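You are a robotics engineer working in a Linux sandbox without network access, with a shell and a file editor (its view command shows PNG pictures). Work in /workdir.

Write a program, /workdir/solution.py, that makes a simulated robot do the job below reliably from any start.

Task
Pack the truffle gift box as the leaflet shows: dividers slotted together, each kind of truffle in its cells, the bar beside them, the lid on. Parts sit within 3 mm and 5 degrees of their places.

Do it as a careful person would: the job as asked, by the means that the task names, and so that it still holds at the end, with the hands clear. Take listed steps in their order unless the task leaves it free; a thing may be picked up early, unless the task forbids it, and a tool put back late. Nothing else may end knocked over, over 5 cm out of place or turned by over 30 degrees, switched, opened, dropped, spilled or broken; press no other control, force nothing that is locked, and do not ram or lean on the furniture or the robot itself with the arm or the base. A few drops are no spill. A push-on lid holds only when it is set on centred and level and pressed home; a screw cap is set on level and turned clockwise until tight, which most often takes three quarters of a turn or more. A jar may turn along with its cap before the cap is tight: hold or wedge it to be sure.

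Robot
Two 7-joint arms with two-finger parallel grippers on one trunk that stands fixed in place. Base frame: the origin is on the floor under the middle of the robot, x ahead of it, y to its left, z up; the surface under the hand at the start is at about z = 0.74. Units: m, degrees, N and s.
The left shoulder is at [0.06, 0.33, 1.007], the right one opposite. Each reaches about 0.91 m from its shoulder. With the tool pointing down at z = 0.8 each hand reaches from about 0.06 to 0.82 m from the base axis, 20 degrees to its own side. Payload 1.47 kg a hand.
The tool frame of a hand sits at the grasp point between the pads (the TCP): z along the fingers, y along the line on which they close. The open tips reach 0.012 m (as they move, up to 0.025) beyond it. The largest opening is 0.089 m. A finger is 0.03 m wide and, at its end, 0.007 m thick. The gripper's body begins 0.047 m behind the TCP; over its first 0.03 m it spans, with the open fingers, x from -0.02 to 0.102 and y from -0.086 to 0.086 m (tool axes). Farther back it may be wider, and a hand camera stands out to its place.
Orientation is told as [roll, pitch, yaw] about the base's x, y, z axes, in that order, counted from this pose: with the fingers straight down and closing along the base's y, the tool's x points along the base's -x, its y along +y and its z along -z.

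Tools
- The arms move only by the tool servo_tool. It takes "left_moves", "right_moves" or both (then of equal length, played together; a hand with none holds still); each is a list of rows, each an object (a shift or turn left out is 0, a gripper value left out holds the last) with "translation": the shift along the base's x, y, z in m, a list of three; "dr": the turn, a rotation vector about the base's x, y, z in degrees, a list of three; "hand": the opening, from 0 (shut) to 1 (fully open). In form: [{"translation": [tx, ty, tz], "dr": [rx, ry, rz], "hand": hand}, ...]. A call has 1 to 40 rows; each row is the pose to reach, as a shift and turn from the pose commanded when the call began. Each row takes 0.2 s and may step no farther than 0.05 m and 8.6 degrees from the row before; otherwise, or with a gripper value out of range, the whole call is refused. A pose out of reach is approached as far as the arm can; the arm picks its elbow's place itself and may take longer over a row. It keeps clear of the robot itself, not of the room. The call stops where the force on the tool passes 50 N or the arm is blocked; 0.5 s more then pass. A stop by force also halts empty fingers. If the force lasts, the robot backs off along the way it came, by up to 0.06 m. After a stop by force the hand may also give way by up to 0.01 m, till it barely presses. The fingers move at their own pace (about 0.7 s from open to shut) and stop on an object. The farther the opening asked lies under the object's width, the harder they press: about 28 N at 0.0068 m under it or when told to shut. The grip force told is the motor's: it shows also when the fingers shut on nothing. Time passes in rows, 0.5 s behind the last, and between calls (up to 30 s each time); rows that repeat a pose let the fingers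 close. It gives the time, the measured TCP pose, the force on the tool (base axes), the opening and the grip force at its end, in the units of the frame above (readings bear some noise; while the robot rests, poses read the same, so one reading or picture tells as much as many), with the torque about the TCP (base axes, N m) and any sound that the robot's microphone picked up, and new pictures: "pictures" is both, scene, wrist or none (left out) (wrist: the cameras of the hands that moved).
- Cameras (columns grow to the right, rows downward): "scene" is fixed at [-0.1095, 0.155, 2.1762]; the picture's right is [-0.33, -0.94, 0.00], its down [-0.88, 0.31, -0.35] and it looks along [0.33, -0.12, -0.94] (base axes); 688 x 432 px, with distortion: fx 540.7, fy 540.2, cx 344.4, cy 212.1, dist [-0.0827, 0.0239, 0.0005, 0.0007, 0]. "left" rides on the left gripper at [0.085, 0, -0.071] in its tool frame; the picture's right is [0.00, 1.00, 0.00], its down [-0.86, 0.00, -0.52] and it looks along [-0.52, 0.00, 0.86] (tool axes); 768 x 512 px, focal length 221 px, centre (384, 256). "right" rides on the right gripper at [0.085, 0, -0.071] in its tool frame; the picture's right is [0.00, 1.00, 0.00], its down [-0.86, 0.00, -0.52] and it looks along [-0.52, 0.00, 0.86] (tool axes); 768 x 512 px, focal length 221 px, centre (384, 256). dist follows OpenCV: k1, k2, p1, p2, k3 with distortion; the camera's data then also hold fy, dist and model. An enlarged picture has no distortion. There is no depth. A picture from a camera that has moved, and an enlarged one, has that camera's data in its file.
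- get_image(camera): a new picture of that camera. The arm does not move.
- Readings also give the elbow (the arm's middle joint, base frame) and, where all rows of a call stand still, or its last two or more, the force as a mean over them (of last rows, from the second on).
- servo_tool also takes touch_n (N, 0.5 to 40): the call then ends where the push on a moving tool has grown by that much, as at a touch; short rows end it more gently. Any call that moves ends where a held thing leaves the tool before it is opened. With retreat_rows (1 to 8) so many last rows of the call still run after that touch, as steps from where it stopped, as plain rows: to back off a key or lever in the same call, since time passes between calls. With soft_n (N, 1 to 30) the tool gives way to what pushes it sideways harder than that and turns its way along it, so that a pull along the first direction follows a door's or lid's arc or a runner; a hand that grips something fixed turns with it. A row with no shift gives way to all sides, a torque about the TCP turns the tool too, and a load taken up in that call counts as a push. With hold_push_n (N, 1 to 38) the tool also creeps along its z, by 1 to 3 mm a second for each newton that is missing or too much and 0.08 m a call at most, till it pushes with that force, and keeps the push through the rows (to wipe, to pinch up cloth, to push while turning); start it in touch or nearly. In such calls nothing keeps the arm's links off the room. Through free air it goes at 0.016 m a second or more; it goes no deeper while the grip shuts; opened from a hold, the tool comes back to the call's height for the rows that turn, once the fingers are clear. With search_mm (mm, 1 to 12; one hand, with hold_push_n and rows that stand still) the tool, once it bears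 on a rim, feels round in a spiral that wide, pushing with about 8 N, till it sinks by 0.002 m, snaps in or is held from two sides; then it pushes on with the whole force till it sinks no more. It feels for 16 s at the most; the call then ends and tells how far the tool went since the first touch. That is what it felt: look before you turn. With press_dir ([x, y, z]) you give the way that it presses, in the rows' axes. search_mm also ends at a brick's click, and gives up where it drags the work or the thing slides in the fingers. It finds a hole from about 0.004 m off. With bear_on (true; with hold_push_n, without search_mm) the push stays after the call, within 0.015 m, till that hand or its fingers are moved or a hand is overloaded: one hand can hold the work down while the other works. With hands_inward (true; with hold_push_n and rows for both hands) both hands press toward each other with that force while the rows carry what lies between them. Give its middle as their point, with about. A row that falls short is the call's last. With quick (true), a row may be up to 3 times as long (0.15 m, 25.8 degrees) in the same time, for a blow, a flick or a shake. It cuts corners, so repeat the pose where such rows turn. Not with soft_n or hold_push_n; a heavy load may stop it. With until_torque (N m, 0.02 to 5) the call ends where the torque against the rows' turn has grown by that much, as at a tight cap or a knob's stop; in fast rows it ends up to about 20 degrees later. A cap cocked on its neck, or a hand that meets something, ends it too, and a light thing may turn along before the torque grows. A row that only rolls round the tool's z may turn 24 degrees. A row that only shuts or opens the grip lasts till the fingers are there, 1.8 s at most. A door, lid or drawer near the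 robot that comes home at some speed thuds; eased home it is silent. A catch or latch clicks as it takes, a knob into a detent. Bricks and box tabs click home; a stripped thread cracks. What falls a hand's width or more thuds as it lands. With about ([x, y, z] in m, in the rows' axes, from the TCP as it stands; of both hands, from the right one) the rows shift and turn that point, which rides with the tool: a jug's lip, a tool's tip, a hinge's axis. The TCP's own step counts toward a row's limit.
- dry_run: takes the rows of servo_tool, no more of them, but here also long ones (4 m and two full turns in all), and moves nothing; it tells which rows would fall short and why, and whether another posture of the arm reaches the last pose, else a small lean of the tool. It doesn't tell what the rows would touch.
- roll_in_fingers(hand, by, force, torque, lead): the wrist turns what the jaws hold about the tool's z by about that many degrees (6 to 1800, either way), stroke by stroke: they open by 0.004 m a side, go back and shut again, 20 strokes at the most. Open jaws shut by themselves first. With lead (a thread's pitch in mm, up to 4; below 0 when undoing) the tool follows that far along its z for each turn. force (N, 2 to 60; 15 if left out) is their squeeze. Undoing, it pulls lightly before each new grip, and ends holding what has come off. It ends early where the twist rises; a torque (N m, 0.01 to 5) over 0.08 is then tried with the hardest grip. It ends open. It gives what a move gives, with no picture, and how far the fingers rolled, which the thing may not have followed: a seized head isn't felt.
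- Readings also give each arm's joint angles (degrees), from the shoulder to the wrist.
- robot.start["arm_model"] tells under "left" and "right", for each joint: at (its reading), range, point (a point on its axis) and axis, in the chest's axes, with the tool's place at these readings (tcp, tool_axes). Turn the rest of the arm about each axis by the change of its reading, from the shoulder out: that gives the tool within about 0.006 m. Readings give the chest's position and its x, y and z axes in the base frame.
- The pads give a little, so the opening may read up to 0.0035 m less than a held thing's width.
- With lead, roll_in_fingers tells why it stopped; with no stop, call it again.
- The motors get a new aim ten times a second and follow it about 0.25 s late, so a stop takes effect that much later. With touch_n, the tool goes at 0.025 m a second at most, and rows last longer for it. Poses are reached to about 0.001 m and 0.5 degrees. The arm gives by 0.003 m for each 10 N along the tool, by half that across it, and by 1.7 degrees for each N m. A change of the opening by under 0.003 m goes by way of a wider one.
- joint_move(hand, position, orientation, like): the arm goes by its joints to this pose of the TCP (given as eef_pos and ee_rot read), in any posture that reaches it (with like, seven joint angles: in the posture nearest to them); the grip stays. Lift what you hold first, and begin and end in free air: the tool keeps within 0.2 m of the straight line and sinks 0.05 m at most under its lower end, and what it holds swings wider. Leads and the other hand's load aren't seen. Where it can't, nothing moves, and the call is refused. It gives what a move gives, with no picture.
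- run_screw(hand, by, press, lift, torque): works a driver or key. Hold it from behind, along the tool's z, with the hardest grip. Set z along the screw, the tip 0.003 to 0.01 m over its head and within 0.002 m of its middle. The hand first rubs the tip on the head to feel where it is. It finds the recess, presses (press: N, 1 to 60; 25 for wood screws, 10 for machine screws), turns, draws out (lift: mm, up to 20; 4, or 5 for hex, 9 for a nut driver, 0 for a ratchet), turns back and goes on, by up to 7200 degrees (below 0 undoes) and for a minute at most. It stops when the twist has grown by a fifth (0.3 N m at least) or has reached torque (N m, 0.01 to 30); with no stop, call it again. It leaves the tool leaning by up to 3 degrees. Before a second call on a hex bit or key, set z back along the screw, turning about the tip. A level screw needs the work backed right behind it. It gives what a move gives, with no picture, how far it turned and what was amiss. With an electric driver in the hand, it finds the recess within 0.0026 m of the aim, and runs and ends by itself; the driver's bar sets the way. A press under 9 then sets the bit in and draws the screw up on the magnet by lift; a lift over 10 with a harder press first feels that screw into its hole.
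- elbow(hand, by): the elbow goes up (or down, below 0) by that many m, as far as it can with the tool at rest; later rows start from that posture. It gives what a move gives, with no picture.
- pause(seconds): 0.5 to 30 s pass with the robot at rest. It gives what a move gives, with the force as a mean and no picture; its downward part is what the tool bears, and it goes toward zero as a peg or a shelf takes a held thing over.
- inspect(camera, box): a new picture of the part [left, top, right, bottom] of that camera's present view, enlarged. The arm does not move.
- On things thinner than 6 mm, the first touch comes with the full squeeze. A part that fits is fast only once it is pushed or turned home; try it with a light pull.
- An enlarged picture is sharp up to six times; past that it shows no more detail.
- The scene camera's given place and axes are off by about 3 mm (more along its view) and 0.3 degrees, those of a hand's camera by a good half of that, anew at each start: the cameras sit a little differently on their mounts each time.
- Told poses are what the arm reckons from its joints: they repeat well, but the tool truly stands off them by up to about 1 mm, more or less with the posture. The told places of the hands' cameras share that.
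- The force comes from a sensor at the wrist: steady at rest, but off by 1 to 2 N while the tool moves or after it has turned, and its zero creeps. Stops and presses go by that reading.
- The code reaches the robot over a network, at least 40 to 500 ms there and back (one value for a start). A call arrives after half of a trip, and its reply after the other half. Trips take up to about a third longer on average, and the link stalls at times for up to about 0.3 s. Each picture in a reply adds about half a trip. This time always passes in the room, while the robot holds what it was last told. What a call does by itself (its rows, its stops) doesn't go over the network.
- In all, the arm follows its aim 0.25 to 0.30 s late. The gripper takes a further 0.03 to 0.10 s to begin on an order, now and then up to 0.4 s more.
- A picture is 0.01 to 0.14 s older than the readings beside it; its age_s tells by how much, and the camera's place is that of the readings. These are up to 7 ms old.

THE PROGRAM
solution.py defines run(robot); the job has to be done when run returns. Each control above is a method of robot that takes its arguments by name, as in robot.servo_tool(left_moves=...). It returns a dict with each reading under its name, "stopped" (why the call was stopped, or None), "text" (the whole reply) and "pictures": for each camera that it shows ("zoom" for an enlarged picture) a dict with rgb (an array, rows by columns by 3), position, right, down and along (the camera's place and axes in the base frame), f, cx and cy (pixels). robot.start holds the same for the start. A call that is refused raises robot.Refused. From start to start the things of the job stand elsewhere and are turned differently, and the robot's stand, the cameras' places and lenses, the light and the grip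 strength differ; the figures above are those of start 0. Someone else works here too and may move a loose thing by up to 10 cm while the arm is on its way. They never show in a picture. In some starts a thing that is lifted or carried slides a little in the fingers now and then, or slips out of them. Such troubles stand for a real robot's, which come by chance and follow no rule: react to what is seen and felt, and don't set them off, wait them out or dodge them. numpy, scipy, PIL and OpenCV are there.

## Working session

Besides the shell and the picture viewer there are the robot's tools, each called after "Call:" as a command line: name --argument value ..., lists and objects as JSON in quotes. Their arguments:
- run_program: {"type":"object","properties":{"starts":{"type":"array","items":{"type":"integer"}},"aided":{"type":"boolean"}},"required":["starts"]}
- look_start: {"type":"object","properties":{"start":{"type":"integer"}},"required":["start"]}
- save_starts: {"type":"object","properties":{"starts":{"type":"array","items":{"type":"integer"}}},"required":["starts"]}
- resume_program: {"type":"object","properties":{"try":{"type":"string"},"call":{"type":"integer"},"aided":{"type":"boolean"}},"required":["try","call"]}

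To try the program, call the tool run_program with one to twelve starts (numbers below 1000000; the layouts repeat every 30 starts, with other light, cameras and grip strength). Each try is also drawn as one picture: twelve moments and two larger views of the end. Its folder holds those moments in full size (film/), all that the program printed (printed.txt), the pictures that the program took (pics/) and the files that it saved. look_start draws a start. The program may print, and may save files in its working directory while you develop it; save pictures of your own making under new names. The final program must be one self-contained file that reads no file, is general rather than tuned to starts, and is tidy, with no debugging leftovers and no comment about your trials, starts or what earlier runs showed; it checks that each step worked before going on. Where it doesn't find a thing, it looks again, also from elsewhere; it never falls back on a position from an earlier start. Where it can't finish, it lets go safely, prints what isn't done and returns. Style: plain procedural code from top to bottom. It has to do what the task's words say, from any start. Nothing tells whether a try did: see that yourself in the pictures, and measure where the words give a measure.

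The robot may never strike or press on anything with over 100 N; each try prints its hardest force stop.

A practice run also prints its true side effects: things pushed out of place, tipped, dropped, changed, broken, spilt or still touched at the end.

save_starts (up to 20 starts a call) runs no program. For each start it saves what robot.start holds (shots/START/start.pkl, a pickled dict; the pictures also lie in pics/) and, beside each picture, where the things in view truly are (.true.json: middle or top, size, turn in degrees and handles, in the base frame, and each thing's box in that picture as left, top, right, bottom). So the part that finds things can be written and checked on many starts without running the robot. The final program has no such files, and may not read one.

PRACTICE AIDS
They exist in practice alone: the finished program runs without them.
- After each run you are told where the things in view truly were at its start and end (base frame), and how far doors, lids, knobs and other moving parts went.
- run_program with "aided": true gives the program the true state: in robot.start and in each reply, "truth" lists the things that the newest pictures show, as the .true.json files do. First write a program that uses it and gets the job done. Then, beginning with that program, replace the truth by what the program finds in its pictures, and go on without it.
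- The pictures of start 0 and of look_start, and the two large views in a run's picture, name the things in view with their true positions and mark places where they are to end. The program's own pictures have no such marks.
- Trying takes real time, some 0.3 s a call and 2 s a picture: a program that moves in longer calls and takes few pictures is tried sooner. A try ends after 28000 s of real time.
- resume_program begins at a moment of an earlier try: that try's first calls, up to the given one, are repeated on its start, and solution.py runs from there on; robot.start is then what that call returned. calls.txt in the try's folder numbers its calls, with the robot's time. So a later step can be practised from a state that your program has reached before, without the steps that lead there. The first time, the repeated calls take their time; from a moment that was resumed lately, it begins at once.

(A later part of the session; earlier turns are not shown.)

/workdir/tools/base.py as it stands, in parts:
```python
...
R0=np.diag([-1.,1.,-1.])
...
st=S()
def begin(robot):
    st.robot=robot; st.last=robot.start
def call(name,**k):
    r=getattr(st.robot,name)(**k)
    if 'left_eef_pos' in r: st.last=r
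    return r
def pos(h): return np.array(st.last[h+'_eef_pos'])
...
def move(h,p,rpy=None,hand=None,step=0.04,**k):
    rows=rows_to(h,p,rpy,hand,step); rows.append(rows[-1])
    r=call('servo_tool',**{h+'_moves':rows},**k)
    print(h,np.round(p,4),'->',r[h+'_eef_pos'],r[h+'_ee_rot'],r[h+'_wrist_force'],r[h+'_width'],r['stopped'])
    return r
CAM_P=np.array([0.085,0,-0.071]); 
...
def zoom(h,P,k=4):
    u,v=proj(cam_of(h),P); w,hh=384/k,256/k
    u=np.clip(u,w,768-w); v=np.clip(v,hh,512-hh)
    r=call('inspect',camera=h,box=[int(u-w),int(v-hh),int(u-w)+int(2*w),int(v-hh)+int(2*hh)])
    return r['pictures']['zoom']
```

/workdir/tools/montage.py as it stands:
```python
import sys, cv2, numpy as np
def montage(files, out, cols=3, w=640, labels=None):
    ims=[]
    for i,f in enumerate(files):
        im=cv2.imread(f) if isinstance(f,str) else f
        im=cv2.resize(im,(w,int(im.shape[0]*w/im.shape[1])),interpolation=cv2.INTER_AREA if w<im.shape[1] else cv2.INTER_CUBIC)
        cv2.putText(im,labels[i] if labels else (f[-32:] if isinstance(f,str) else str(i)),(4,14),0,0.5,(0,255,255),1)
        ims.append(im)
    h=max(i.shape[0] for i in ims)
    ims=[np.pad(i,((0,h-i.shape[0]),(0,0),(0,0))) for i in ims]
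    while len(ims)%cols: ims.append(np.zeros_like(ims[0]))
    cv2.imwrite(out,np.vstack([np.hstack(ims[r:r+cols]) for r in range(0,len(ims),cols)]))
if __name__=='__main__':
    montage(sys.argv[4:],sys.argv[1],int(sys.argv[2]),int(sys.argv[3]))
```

View /workdir/view/a.png

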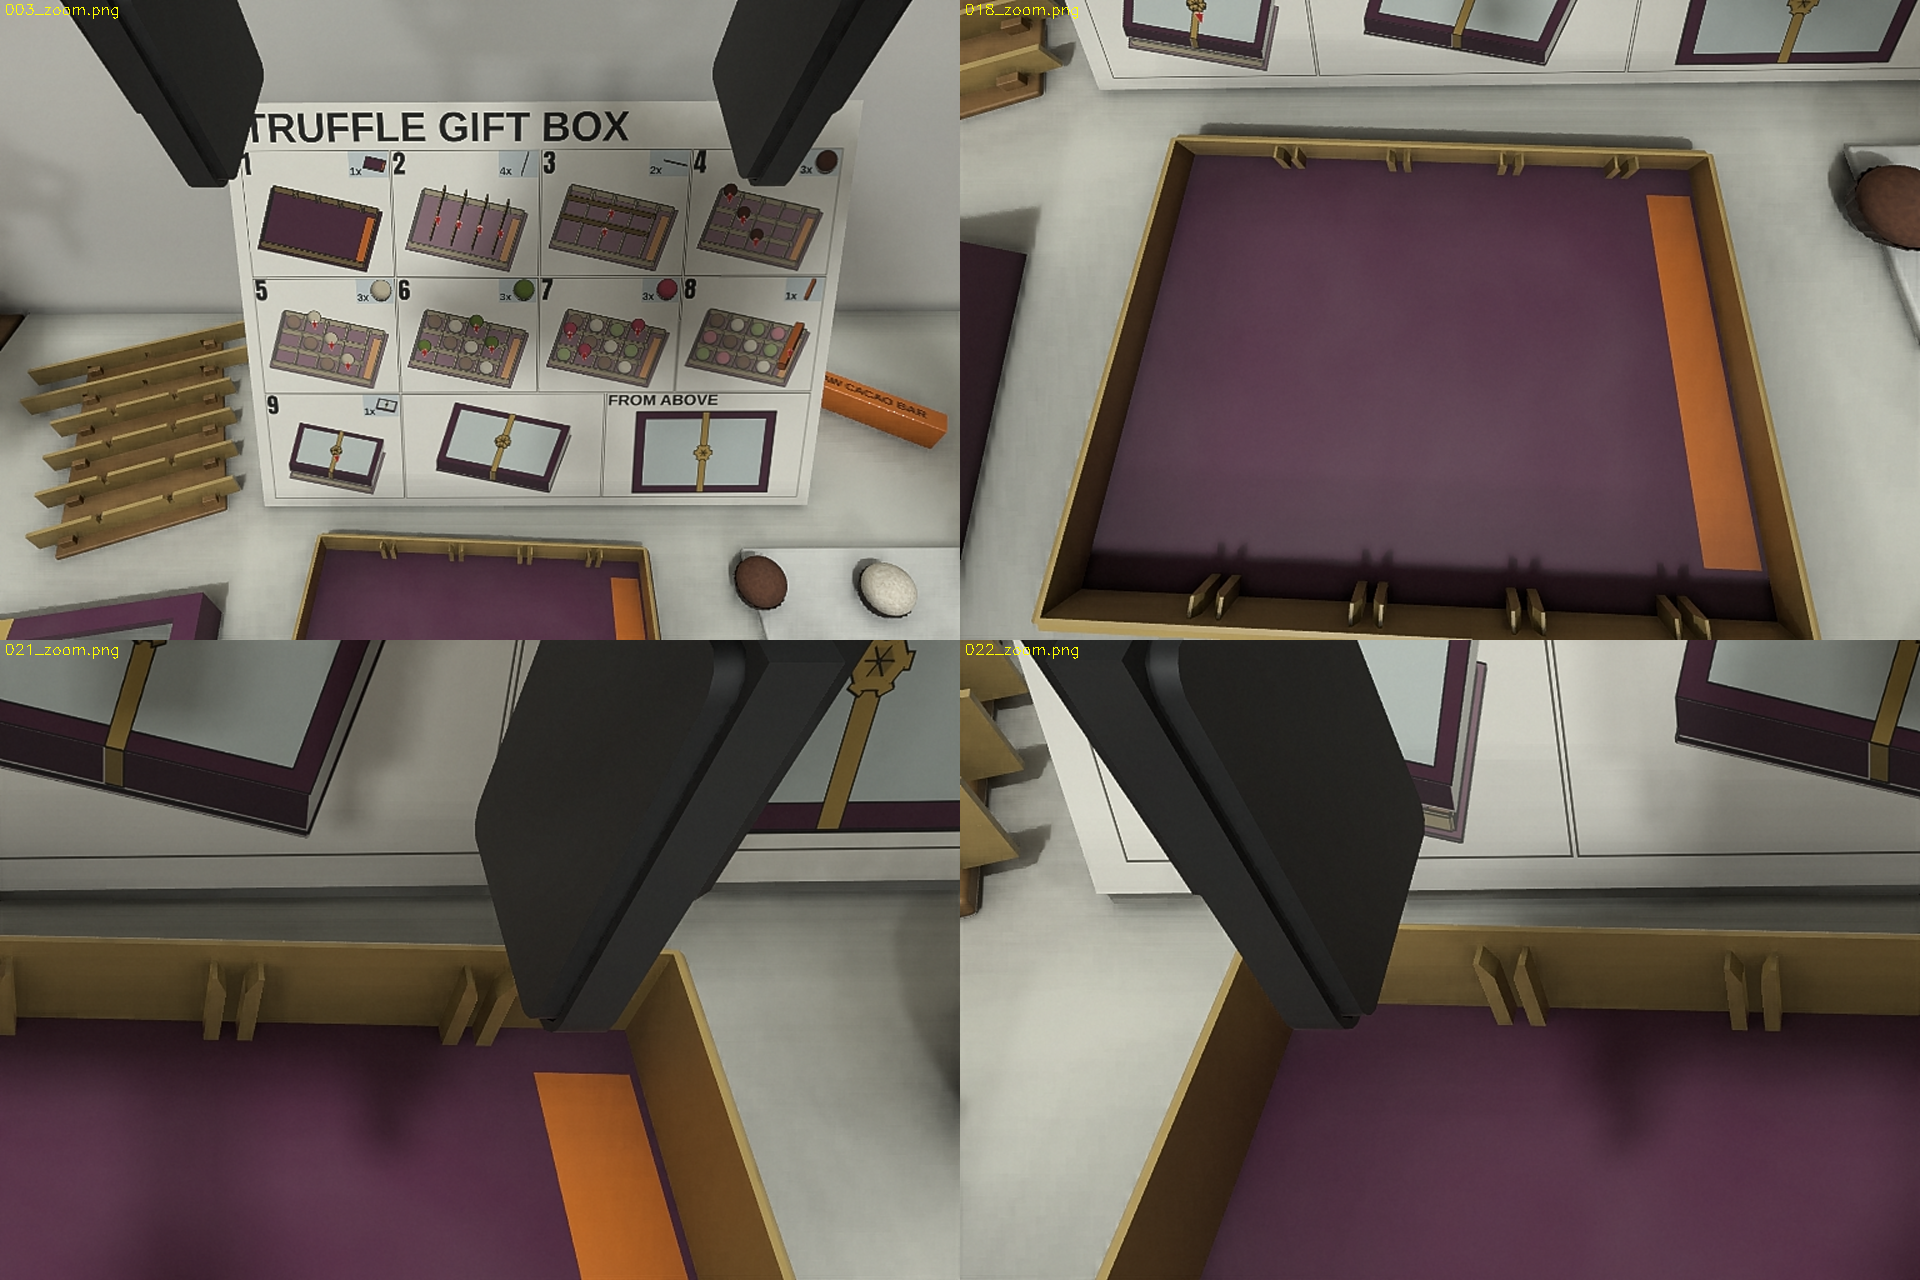

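View /workdir/view/b.png

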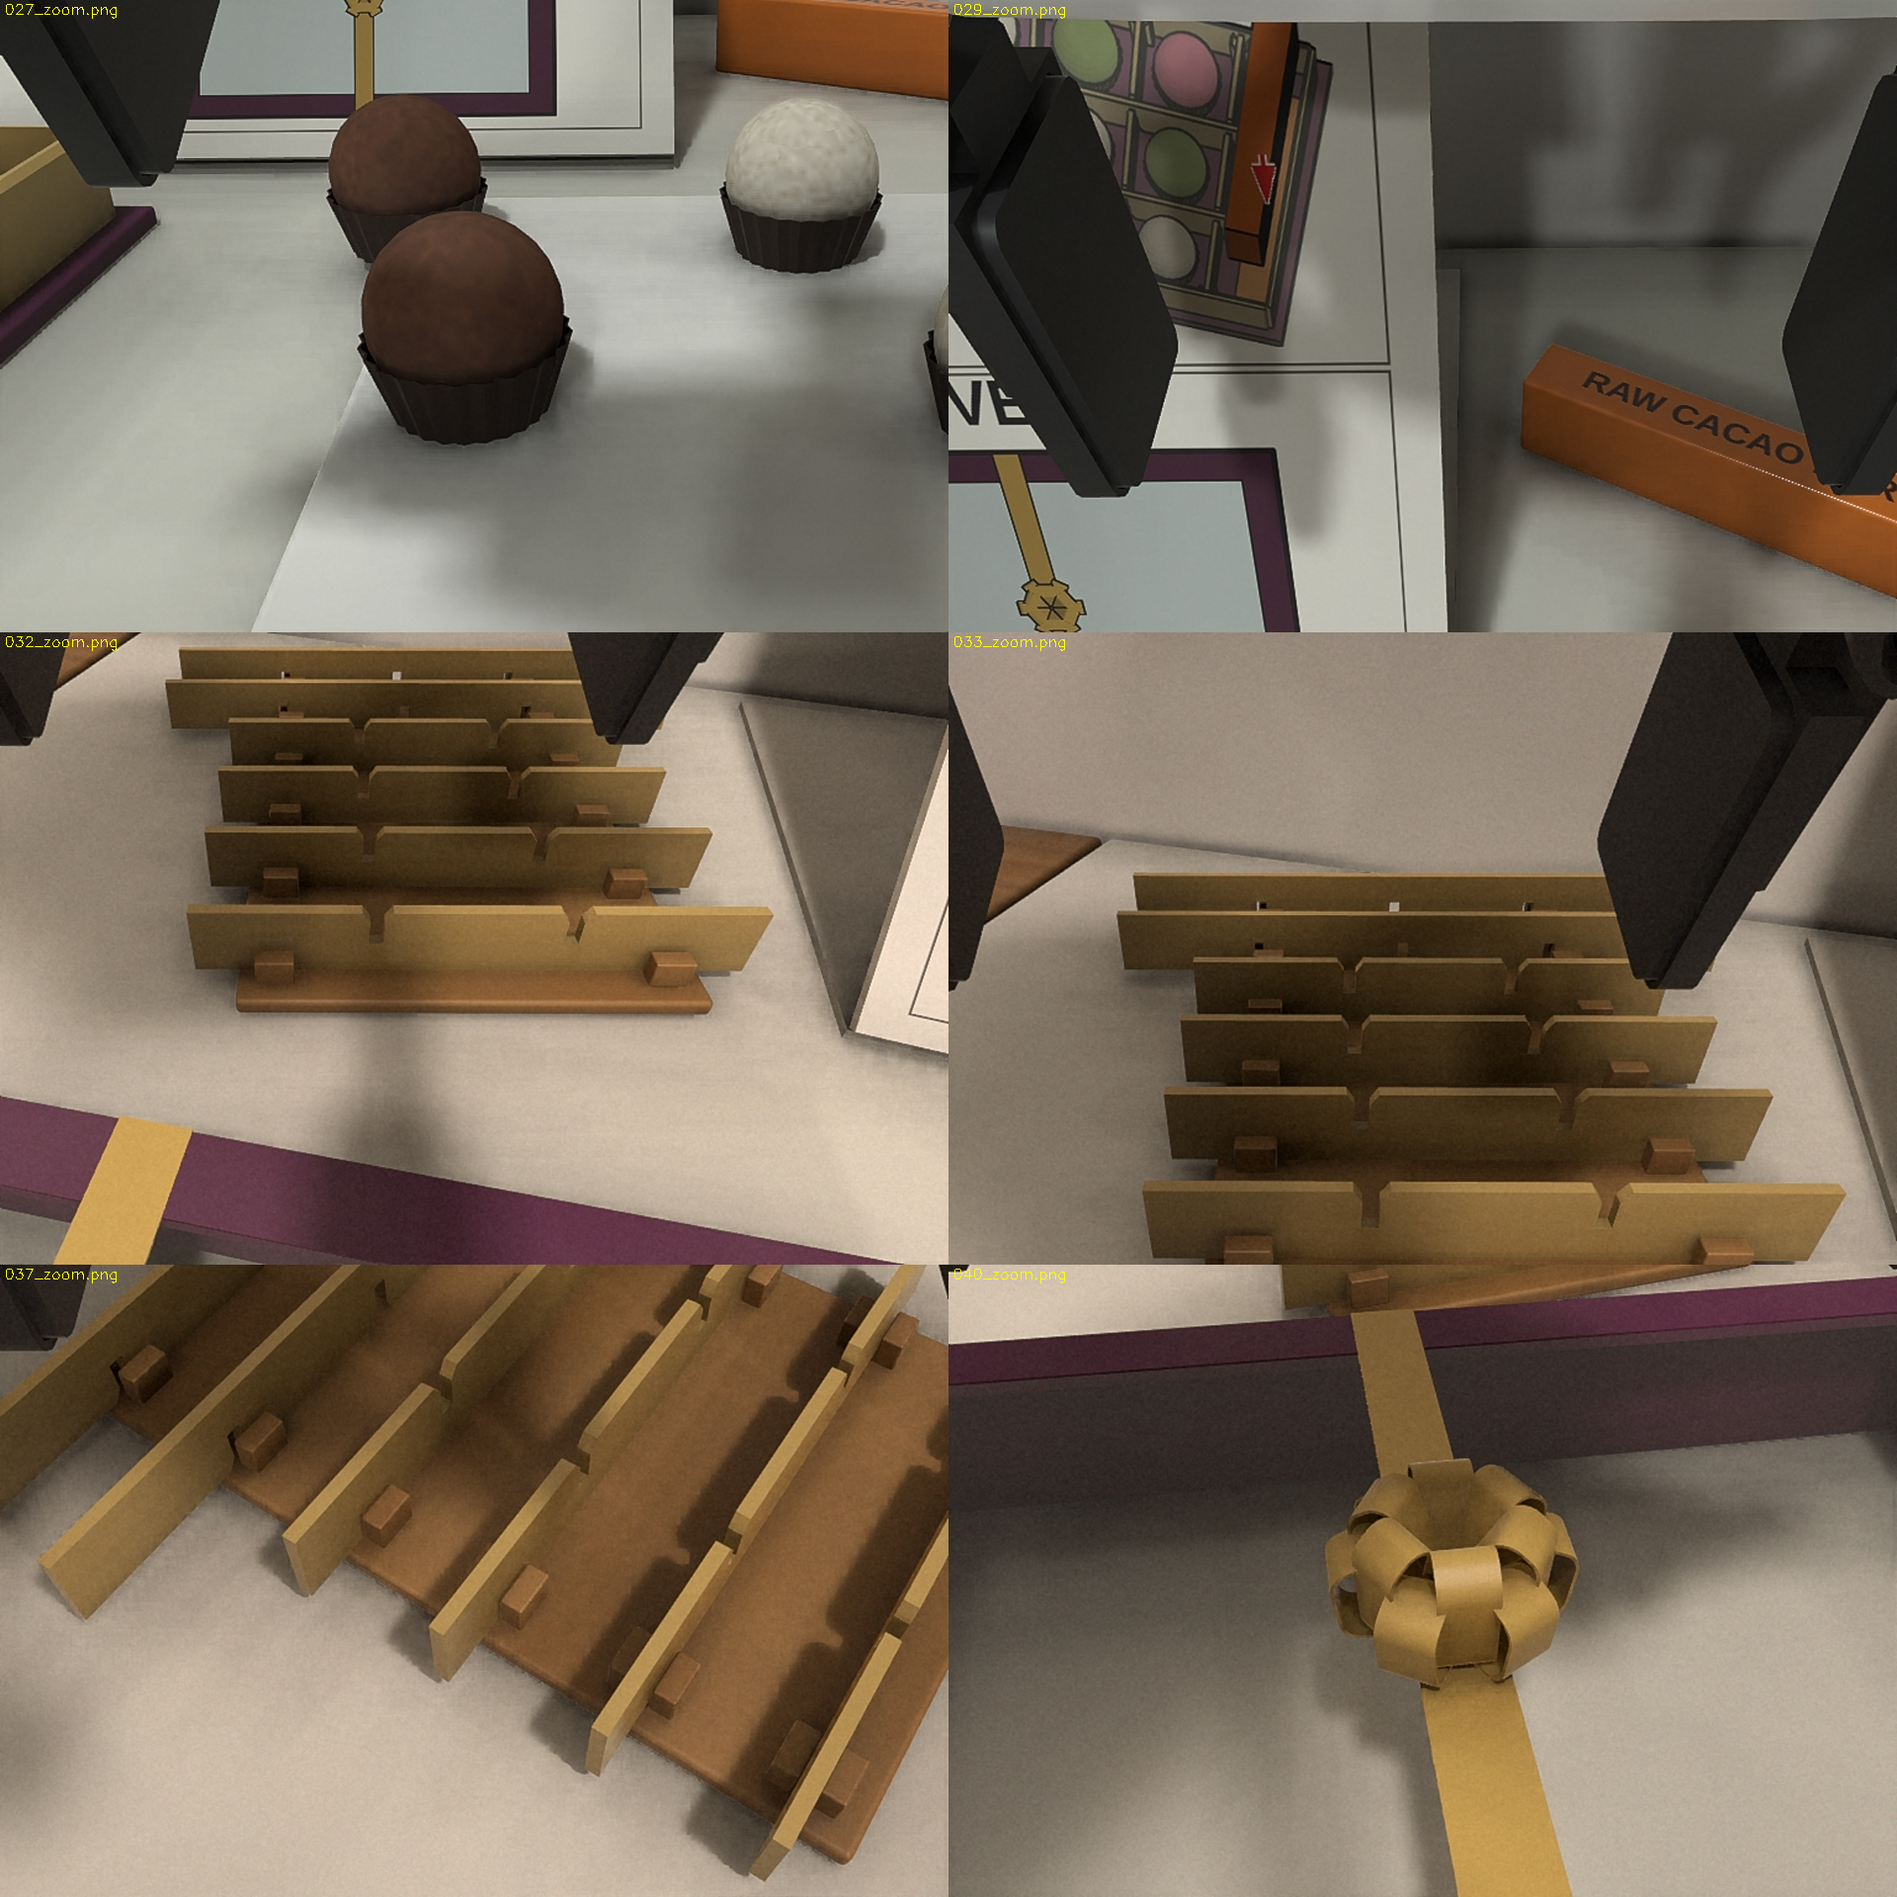

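```bash
cd /workdir; cat > tools/pic.py <<'E'
import json, cv2, numpy as np
def load(path):
    path=path[:-4] if path.endswith('.png') else path
    c=json.load(open(path+'.json'))
    c={k:(np.array(v) if isinstance(v,list) else v) for k,v in c.items()}
    c['rgb']=cv2.imread(path+'.png')[:,:,::-1].copy()
    return c
def proj(c,P):
    d=np.asarray(P,float)-c['position']
    z=d@c['along']; x=(d@c['right'])/z; y=(d@c['down'])/z
    if 'dist' in c:
        k1,k2,p1,p2,k3=c['dist']; r2=x*x+y*y; g=1+k1*r2+k2*r2*r2+k3*r2**3
        x,y=x*g+2*p1*x*y+p2*(r2+2*x*x), y*g+p1*(r2+2*y*y)+2*p2*x*y
    return np.stack([c['cx']+c['f']*x,c['cy']+c.get('fy',c['f'])*y],-1)
def ray(c,u,v):
    return c['along']+c['right']*(u-c['cx'])/c['f']+c['down']*(v-c['cy'])/c['f']
def hit(c,u,v,z):
    r=ray(c,u,v); return c['position']+r*(z-c['position'][2])/r[2]
def rect(c,o,ex,ey,xr,yr,res,grid=None,gain=1.0):
    xs=np.arange(xr[0],xr[1],res); ys=np.arange(yr[1],yr[0],-res)
    X,Y=np.meshgrid(xs,ys)
    P=np.array(o)+X[...,None]*np.array(ex)+Y[...,None]*np.array(ey)
    uv=proj(c,P).astype(np.float32)
    im=cv2.remap(c['rgb'],uv[...,0],uv[...,1],cv2.INTER_CUBIC)[:,:,::-1].copy()
    im=np.clip(im*gain,0,255).astype(np.uint8)
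    if grid:
        for x in np.arange(np.ceil(xr[0]/grid)*grid,xr[1],grid):
            u=int(round((x-xr[0])/res)); im[::4,u:u+1]=(255,255,0); cv2.putText(im,'%d'%round(x*1000),(u+1,10),0,0.35,(0,255,255),1)
        for y in np.arange(np.ceil(yr[0]/grid)*grid,yr[1],grid):
            v=int(round((yr[1]-y)/res)); im[v:v+1,::4]=(255,255,0); cv2.putText(im,'%d'%round(y*1000),(1,v-1),0,0.35,(0,255,255),1)
    return im
E
python3 - <<'E'
import sys; sys.path.insert(0,'tools')
from pic import *
c=load('runs/005_start0/pics/018_zoom')
a=np.radians(-92); ex=[np.cos(a),np.sin(a),0]; ey=[-np.sin(a),np.cos(a),0]
i1=rect(c,[0.428,0.042,0.767],ex,ey,(-.13,.13),(-.085,.085),0.00016,0.01,1.3)
c=load('runs/005_start0/pics/032_zoom')
a=np.radians(-71); ex=np.array([np.cos(a),np.sin(a),0]); ey=np.array([-np.sin(a),np.cos(a),0])
i2=rect(c,np.array([0.529,0.298,0.745])-ey*0.0013,ex,[0,0,1],(-.08,.08),(-.008,.026),0.16/i1.shape[1],0.005,1.3)
cv2.imwrite('view/a.png',np.vstack([i1,i2[:,:i1.shape[1]]]))
E
```

```text
(no output)
```

View /workdir/view/a.png

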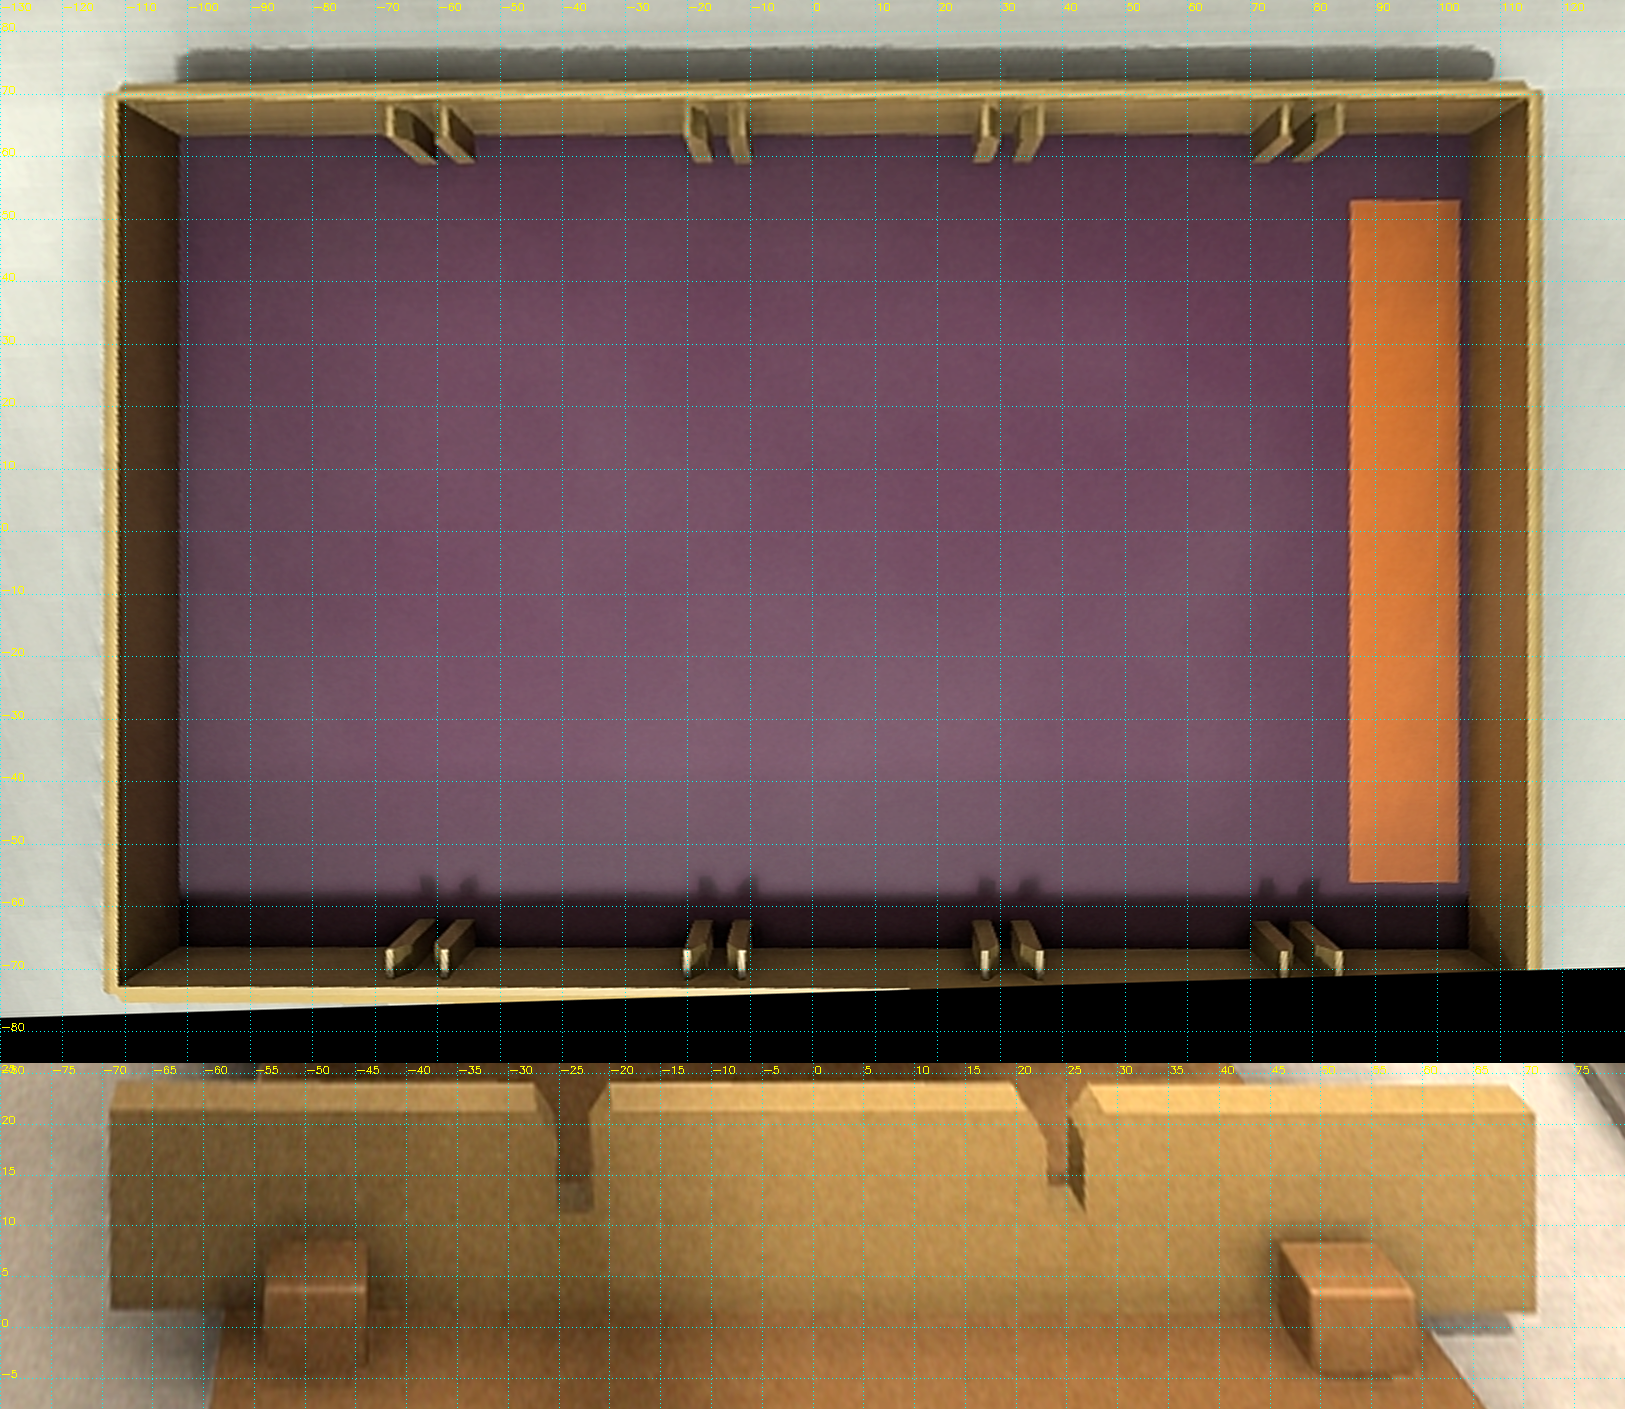

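```bash
cd /workdir; cat >> tools/base.py <<'E'
LOG=[]
def snap(h,P=None,k=2,tag=''):
    if P is None: p=call('get_image',camera=h)['pictures'][h]
    else: p=zoom(h,P,k)
    p=dict(p); p['hand']=h; p['tag']=tag; p['state']={a:b for a,b in st.last.items() if a not in('pictures','text','truth')}
    LOG.append(p); return p
def dump(name): pickle.dump(LOG,open(name,'wb'))
E
cat tools/base.py > solution.py; cat >> solution.py <<'E'
def run(robot):
    begin(robot)
    move('left',[0.45,0.45,1.0],[0,0,0])
    move('right',[0.5,0.04,0.95],[0,0,0])
    for ax in (0,1):
      for d in [0,0,1,1,1,1,1,-1,-1,-1,-1,-1,3,-3]:
        t=[0,0,0]; t[ax]=d*0.0003
        r=call('servo_tool',right_moves=[{'translation':t}]*2)
        print(ax,d,r['right_eef_pos'],r['right_ee_rot'],r['right_joint angles'])
    B=np.array([0.428,0.042,0.755])
    def view(h,dist,rpy,k=2,P=B,tag='box'):
        R=Rot.from_euler('xyz',rpy,degrees=True).as_matrix()@R0
        d=R@np.array([-np.sin(np.radians(8)),0,np.cos(np.radians(8))])
        p=P-d*dist-R@CAM_P
        move(h,p,rpy); call('pause',seconds=0.5); print(st.last[h+'_joint angles']); snap(h,P,k,tag)
    for dist,rpy in [(0.28,[0,0,0]),(0.38,[0,0,0]),(0.3,[0,0,40]),(0.3,[0,0,-45]),(0.32,[0,0,-90]),(0.28,[0,-25,0]),(0.28,[25,0,0]),(0.28,[25,-20,-20]),(0.28,[-15,-10,0]),(0.24,[0,-15,0])]:
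        view('right',dist,rpy,1.8)
    move('right',[0.45,-0.3,1.0],[0,0,0])
    for dist,rpy in [(0.28,[0,0,0]),(0.38,[0,0,0]),(0.3,[0,0,-20]),(0.3,[0,0,45]),(0.32,[0,0,90]),(0.28,[0,-25,0]),(0.28,[-25,0,0]),(0.28,[-25,-20,20]),(0.28,[15,-10,0]),(0.24,[0,-15,0])]:
        view('left',dist,rpy,1.8)
    L=np.array([0.365,0.31,0.76])
    for dist,rpy in [(0.33,[0,0,10]),(0.32,[0,0,90]),(0.30,[-30,0,10]),(0.30,[0,-30,10])]:
        view('left',dist,rpy,1.8,L,'lid')
    K=np.array([0.607,0.324,0.755])
    for dist,rpy in [(0.28,[0,0,19]),(0.26,[0,-30,19]),(0.28,[-20,-10,19])]:
        view('left',dist,rpy,2,K,'rack')
    move('left',[0.38,0.12,0.92],[0,0,0])
    move('right',[0.36,-0.14,0.93],[0,-40,60])
    for o in (1,0.6,0.35,0.15,0):
        call('servo_tool',left_moves=[{'hand':o}]*3); print(o,st.last['left_width'],st.last['left_grip_force'])
        snap('right',pos('left')+[0,0,0.03],3,'fingers')
    move('left',[0.38,0.12,0.92],[0,0,60])
    for o in (1,0.6,0.35,0.15,0):
        call('servo_tool',left_moves=[{'hand':o}]*3); print(o,st.last['left_width'],st.last['left_grip_force'])
        snap('right',pos('left')+[0,0,0.03],3,'fingers')
    snap('right',None,tag='fingers')
    dump('log.pkl')
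E
```

```text
(no output)
```

Call:
run_program --starts '[0]'

```text
start 0: the program ran to its end; ended at 173 s after 136 calls; force stops 0; side effects: none; picture: runs/006_start0/film.png
truly, at the start (base frame, m): gift box middle [0.428, 0.042, 0.753], turned -92.0 degrees; short card divider middle [0.529, 0.298, 0.755], turned -71.0 degrees; short card divider middle [0.56, 0.308, 0.755], turned -71.0 degrees; short card divider middle [0.591, 0.319, 0.755], turned -71.0 degrees; short card divider middle [0.623, 0.329, 0.755], turned -71.0 degrees; long card divider middle [0.654, 0.339, 0.755], turned -71.0 degrees; long card divider middle [0.685, 0.349, 0.755], turned -71.0 degrees; cocoa truffle middle [0.303, -0.117, 0.756], turned 0.0 degrees; cocoa truffle middle [0.407, -0.174, 0.762], turned 47.0 degrees; cocoa truffle middle [0.475, -0.153, 0.762], turned 3.0 degrees; coconut truffle middle [0.276, -0.238, 0.756], turned -112.0 degrees; coconut truffle middle [0.397, -0.263, 0.762], turned 150.0 degrees; coconut truffle middle [0.47, -0.237, 0.762], turned 22.0 degrees; pistachio truffle middle [0.295, -0.357, 0.76], turned 22.0 degrees; pistachio truffle middle [0.405, -0.317, 0.762], turned -90.0 degrees; pistachio truffle middle [0.469, -0.317, 0.762], turned -90.0 degrees
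truly, at the end (base frame, m): gift box middle [0.428, 0.042, 0.753], turned -92.0 degrees; short card divider middle [0.529, 0.298, 0.755], turned -71.0 degrees; short card divider middle [0.56, 0.308, 0.755], turned -71.0 degrees; short card divider middle [0.591, 0.319, 0.755], turned -71.0 degrees; short card divider middle [0.623, 0.329, 0.755], turned -71.0 degrees; long card divider middle [0.654, 0.339, 0.755], turned -71.0 degrees; long card divider middle [0.685, 0.349, 0.755], turned -71.0 degrees; cocoa truffle middle [0.303, -0.117, 0.756], turned 0.0 degrees; cocoa truffle middle [0.407, -0.174, 0.762], turned 47.0 degrees; cocoa truffle middle [0.475, -0.153, 0.762], turned 3.0 degrees; coconut truffle middle [0.276, -0.238, 0.756], turned -112.0 degrees; coconut truffle middle [0.397, -0.263, 0.762], turned 150.0 degrees; coconut truffle middle [0.47, -0.237, 0.762], turned 22.0 degrees; pistachio truffle middle [0.295, -0.357, 0.76], turned 22.0 degrees; pistachio truffle middle [0.469, -0.317, 0.762], turned -90.0 degrees; raspberry truffle middle [0.481, -0.369, 0.762], turned -179.0 degrees
.5, -0.2] 0.0888 None
[139.1, -1.6, -105.7, 114.2, -1.7, 65.4, -101.0]
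left [0.428  0.0825 1.0009] -> [0.4284, 0.083, 1.0011] [0.0, 0.0, 89.9] [-0.7, 0.7, -0.7] 0.0888 None
[138.4, 18.8, -112.2, 117.4, 18.4, 70.9, -71.2]
left [0.3825 0.042  0.9614] -> [0.3814, 0.0416, 0.9612] [0.2, -25.0, -0.2] [-0.3, 0.7, 0.3] 0.0888 None
[168.7, 32.5, -122.7, 142.4, 14.8, 38.9, -144.4]
left [0.474  0.1292 0.9419] -> [0.4528, 0.1071, 0.9469] [-18.9, -5.8, 1.2] [-0.8, 0.5, 0.0] 0.0888 None
[174.5, 11.8, -151.3, 135.6, 29.4, 45.2, -175.6]
left [0.3787 0.1168 0.9464] -> [0.3783, 0.1176, 0.9462] [-25.1, -19.9, 20.3] [-0.5, 0.7, 0.5] 0.0888 None
[175.5, 43.5, -137.1, 160.3, 56.0, 31.7, -169.9]
left [ 0.4387 -0.0114  0.9592] -> [0.4386, -0.0118, 0.9592] [15.0, -10.2, 0.0] [-0.5, 0.2, -0.2] 0.0888 None
[112.4, 33.0, -76.6, 104.2, 15.2, 69.8, -146.5]
left [0.4347 0.042  0.9293] -> [0.4353, 0.0423, 0.9288] [0.2, -15.3, -0.3] [-0.5, 0.8, 0.0] 0.0888 None
[140.1, 21.5, -102.2, 131.7, 17.0, 42.1, -152.7]
left [0.4035 0.3168 1.0158] -> [0.403, 0.3175, 1.0159] [-0.4, 0.2, 10.5] [-0.6, 0.5, -0.5] 0.0888 None
[161.3, 27.5, -162.9, 133.7, 8.5, 73.1, -175.4]
left [0.365  0.3505 1.0059] -> [0.365, 0.3504, 1.0059] [0.2, -0.1, 90.0] [-1.3, 0.6, -1.1] 0.0888 None
[135.0, 41.1, -148.1, 139.9, 20.7, 77.6, -114.6]
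left [0.388  0.4288 0.9558] -> [0.3802, 0.3982, 0.9742] [-18.9, 5.0, 39.4] [-0.7, 0.8, -0.8] 0.0888 None
[149.7, 29.6, -175.2, 144.7, 24.0, 67.0, -175.6]
left [0.2906 0.2969 0.9774] -> [0.2906, 0.2972, 0.978] [0.2, -30.1, 10.2] [-0.5, 0.8, -0.4] 0.0888 None
[175.2, 91.3, -157.8, 175.3, 18.2, 66.0, -172.0]
left [0.6505 0.339  0.9613] -> [0.6506, 0.3387, 0.9609] [0.0, 0.0, 19.1] [-0.8, 0.7, -0.7] 0.0888 None
[146.6, -29.9, -137.1, 85.8, -20.9, 72.5, -149.0]
left [0.5588 0.3074 0.9409] -> [0.5585, 0.3075, 0.9402] [0.0, -30.2, 18.9] [-0.3, 0.4, -0.4] 0.0888 None
[135.8, 10.3, -131.4, 140.4, -13.3, 19.3, -143.8]
left [0.5951 0.3945 0.9539] -> [0.5815, 0.3583, 0.9495] [-11.5, -18.0, 20.1] [-0.7, 0.5, -0.4] 0.0888 None
[139.9, 1.4, -144.7, 128.5, 13.3, 33.0, -176.3]
left [0.38 0.12 0.92] -> [0.3796, 0.1206, 0.9191] [0.0, -0.1, 0.0] [-0.7, 0.7, -0.6] 0.0888 None
right [ 0.36 -0.14  0.93] -> [0.3602, -0.14, 0.9302] [0.0, -40.1, 60.2] [1.7, 1.9, -0.6] 0.0888 None
1 0.0888 0.1
0.6 0.0529 0.1
0.35 0.0308 0.0
0.15 0.0129 0.0
0 0.0 22.9
left [0.38 0.12 0.92] -> [0.3798, 0.1194, 0.9205] [0.0, -0.1, 59.9] [-1.0, 0.6, -0.9] 0.0 None
1 0.0888 0.1
0.6 0.0529 0.1
0.35 0.0308 0.1
0.15 0.0129 0.1
0 0.0 22.4
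```

```bash
cd /workdir; ls runs/006_start0; head -32 runs/006_start0/printed.txt | cut -c1-130; python3 - <<'E'
import pickle,sys,cv2,glob
sys.path.insert(0,'tools')
from montage import montage
f=glob.glob('runs/006_start0/**/log.pkl',recursive=True)+glob.glob('log.pkl'); print(f)
L=pickle.load(open(f[0],'rb'))
F=[p['rgb'][::-1,::-1,::-1].copy() for p in L if p['tag']=='fingers']
montage([F[i] for i in (0,2,4,5,7,10)],'view/a.png',3,640)
E
```

```text
calls.txt
film
film.png
log.pkl
pics
printed.txt
solution.py
left [0.45 0.45 1.  ] -> [0.4499, 0.4498, 0.9997] [0.0, -0.1, 0.1] [0.1, -0.2, -0.1] 0.0888 None
right [0.5  0.04 0.95] -> [0.4995, 0.0394, 0.9495] [-0.3, 0.0, 0.2] [-0.2, -0.1, 0.0] 0.0888 None
0 0 [0.4995, 0.0392, 0.9497] [-0.3, 0.0, 0.2] [81.4, 30.3, -52.5, 91.6, 24.9, 70.8, -155.9]
0 0 [0.4996, 0.0392, 0.9496] [-0.3, 0.0, 0.2] [81.4, 30.4, -52.5, 91.6, 24.9, 70.8, -155.9]
0 1 [0.4996, 0.0392, 0.9497] [-0.3, 0.0, 0.2] [81.4, 30.4, -52.5, 91.6, 24.9, 70.8, -155.9]
0 1 [0.5006, 0.0402, 0.9495] [-0.3, 0.0, 0.2] [81.1, 30.6, -52.4, 91.2, 25.0, 70.9, -156.0]
0 1 [0.5006, 0.0401, 0.9496] [-0.2, 0.0, 0.2] [81.1, 30.6, -52.4, 91.2, 25.0, 70.9, -156.0]
0 1 [0.5006, 0.0401, 0.9496] [-0.2, 0.0, 0.2] [81.1, 30.6, -52.4, 91.2, 25.0, 70.9, -156.0]
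0 1 [0.5017, 0.0396, 0.9496] [-0.2, 0.0, 0.2] [80.9, 30.7, -52.3, 91.0, 25.1, 70.9, -156.1]
0 -1 [0.5017, 0.0396, 0.9496] [-0.2, 0.0, 0.2] [80.9, 30.7, -52.3, 91.1, 25.1, 70.9, -156.1]
0 -1 [0.5009, 0.0399, 0.9497] [-0.2, 0.0, 0.2] [81.1, 30.6, -52.3, 91.2, 25.0, 70.9, -156.0]
0 -1 [0.5009, 0.0399, 0.9497] [-0.2, 0.0, 0.2] [81.1, 30.6, -52.3, 91.2, 25.0, 70.9, -156.0]
0 -1 [0.5009, 0.0399, 0.9497] [-0.2, 0.0, 0.2] [81.1, 30.6, -52.3, 91.2, 25.0, 70.9, -156.0]
0 -1 [0.5, 0.0397, 0.9502] [-0.2, 0.0, 0.2] [81.2, 30.4, -52.4, 91.3, 24.8, 70.9, -155.9]
0 3 [0.501, 0.0395, 0.9504] [-0.2, 0.0, 0.2] [81.0, 30.5, -52.3, 91.2, 24.9, 70.9, -156.0]
0 -3 [0.5001, 0.0397, 0.9504] [-0.2, 0.0, 0.2] [81.1, 30.4, -52.3, 91.3, 24.8, 70.8, -155.9]
1 0 [0.5001, 0.0397, 0.9503] [-0.2, 0.0, 0.2] [81.1, 30.4, -52.3, 91.3, 24.8, 70.8, -155.9]
1 0 [0.5001, 0.0397, 0.9504] [-0.2, 0.0, 0.2] [81.1, 30.4, -52.3, 91.3, 24.8, 70.8, -155.9]
1 1 [0.5001, 0.0397, 0.9504] [-0.2, 0.0, 0.2] [81.1, 30.4, -52.3, 91.3, 24.8, 70.8, -155.9]
1 1 [0.5001, 0.0397, 0.9504] [-0.2, 0.0, 0.2] [81.1, 30.4, -52.3, 91.3, 24.8, 70.8, -155.9]
1 1 [0.5005, 0.0406, 0.9501] [-0.3, 0.0, 0.2] [81.0, 30.5, -52.2, 91.1, 24.9, 70.9, -155.8]
1 1 [0.5004, 0.0406, 0.9502] [-0.2, 0.0, 0.2] [81.0, 30.5, -52.2, 91.1, 24.9, 70.9, -155.8]
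1 1 [0.4994, 0.0409, 0.9505] [-0.2, 0.0, 0.2] [81.2, 30.4, -52.2, 91.3, 24.8, 70.9, -155.7]
1 -1 [0.4994, 0.0409, 0.9504] [-0.2, 0.0, 0.2] [81.2, 30.4, -52.2, 91.2, 24.8, 70.9, -155.7]
1 -1 [0.4994, 0.0409, 0.9504] [-0.2, 0.0, 0.2] [81.2, 30.4, -52.2, 91.2, 24.8, 70.9, -155.7]
1 -1 [0.4994, 0.0409, 0.9504] [-0.2, 0.0, 0.2] [81.2, 30.4, -52.2, 91.2, 24.8, 70.9, -155.7]
1 -1 [0.5001, 0.0396, 0.9503] [-0.2, 0.0, 0.2] [81.1, 30.3, -52.2, 91.4, 24.7, 70.8, -155.8]
1 -1 [0.5001, 0.0397, 0.9502] [-0.2, 0.0, 0.2] [81.1, 30.3, -52.2, 91.4, 24.7, 70.8, -155.8]
1 3 [0.5004, 0.0408, 0.9501] [-0.3, 0.0, 0.2] [81.0, 30.5, -52.1, 91.1, 24.8, 70.9, -155.8]
1 -3 [0.5, 0.0397, 0.9504] [-0.2, 0.0, 0.2] [81.1, 30.3, -52.2, 91.4, 24.7, 70.8, -155.8]
right [0.474  0.042  0.9613] -> [0.4735, 0.0415, 0.9607] [0.2, -0.3, -0.3] [0.0, 0.0, 0.1] 0.0888 None
[86.3, 25.1, -53.6, 96.3, 21.5, 69.3, -152.0]
['runs/006_start0/log.pkl']
```

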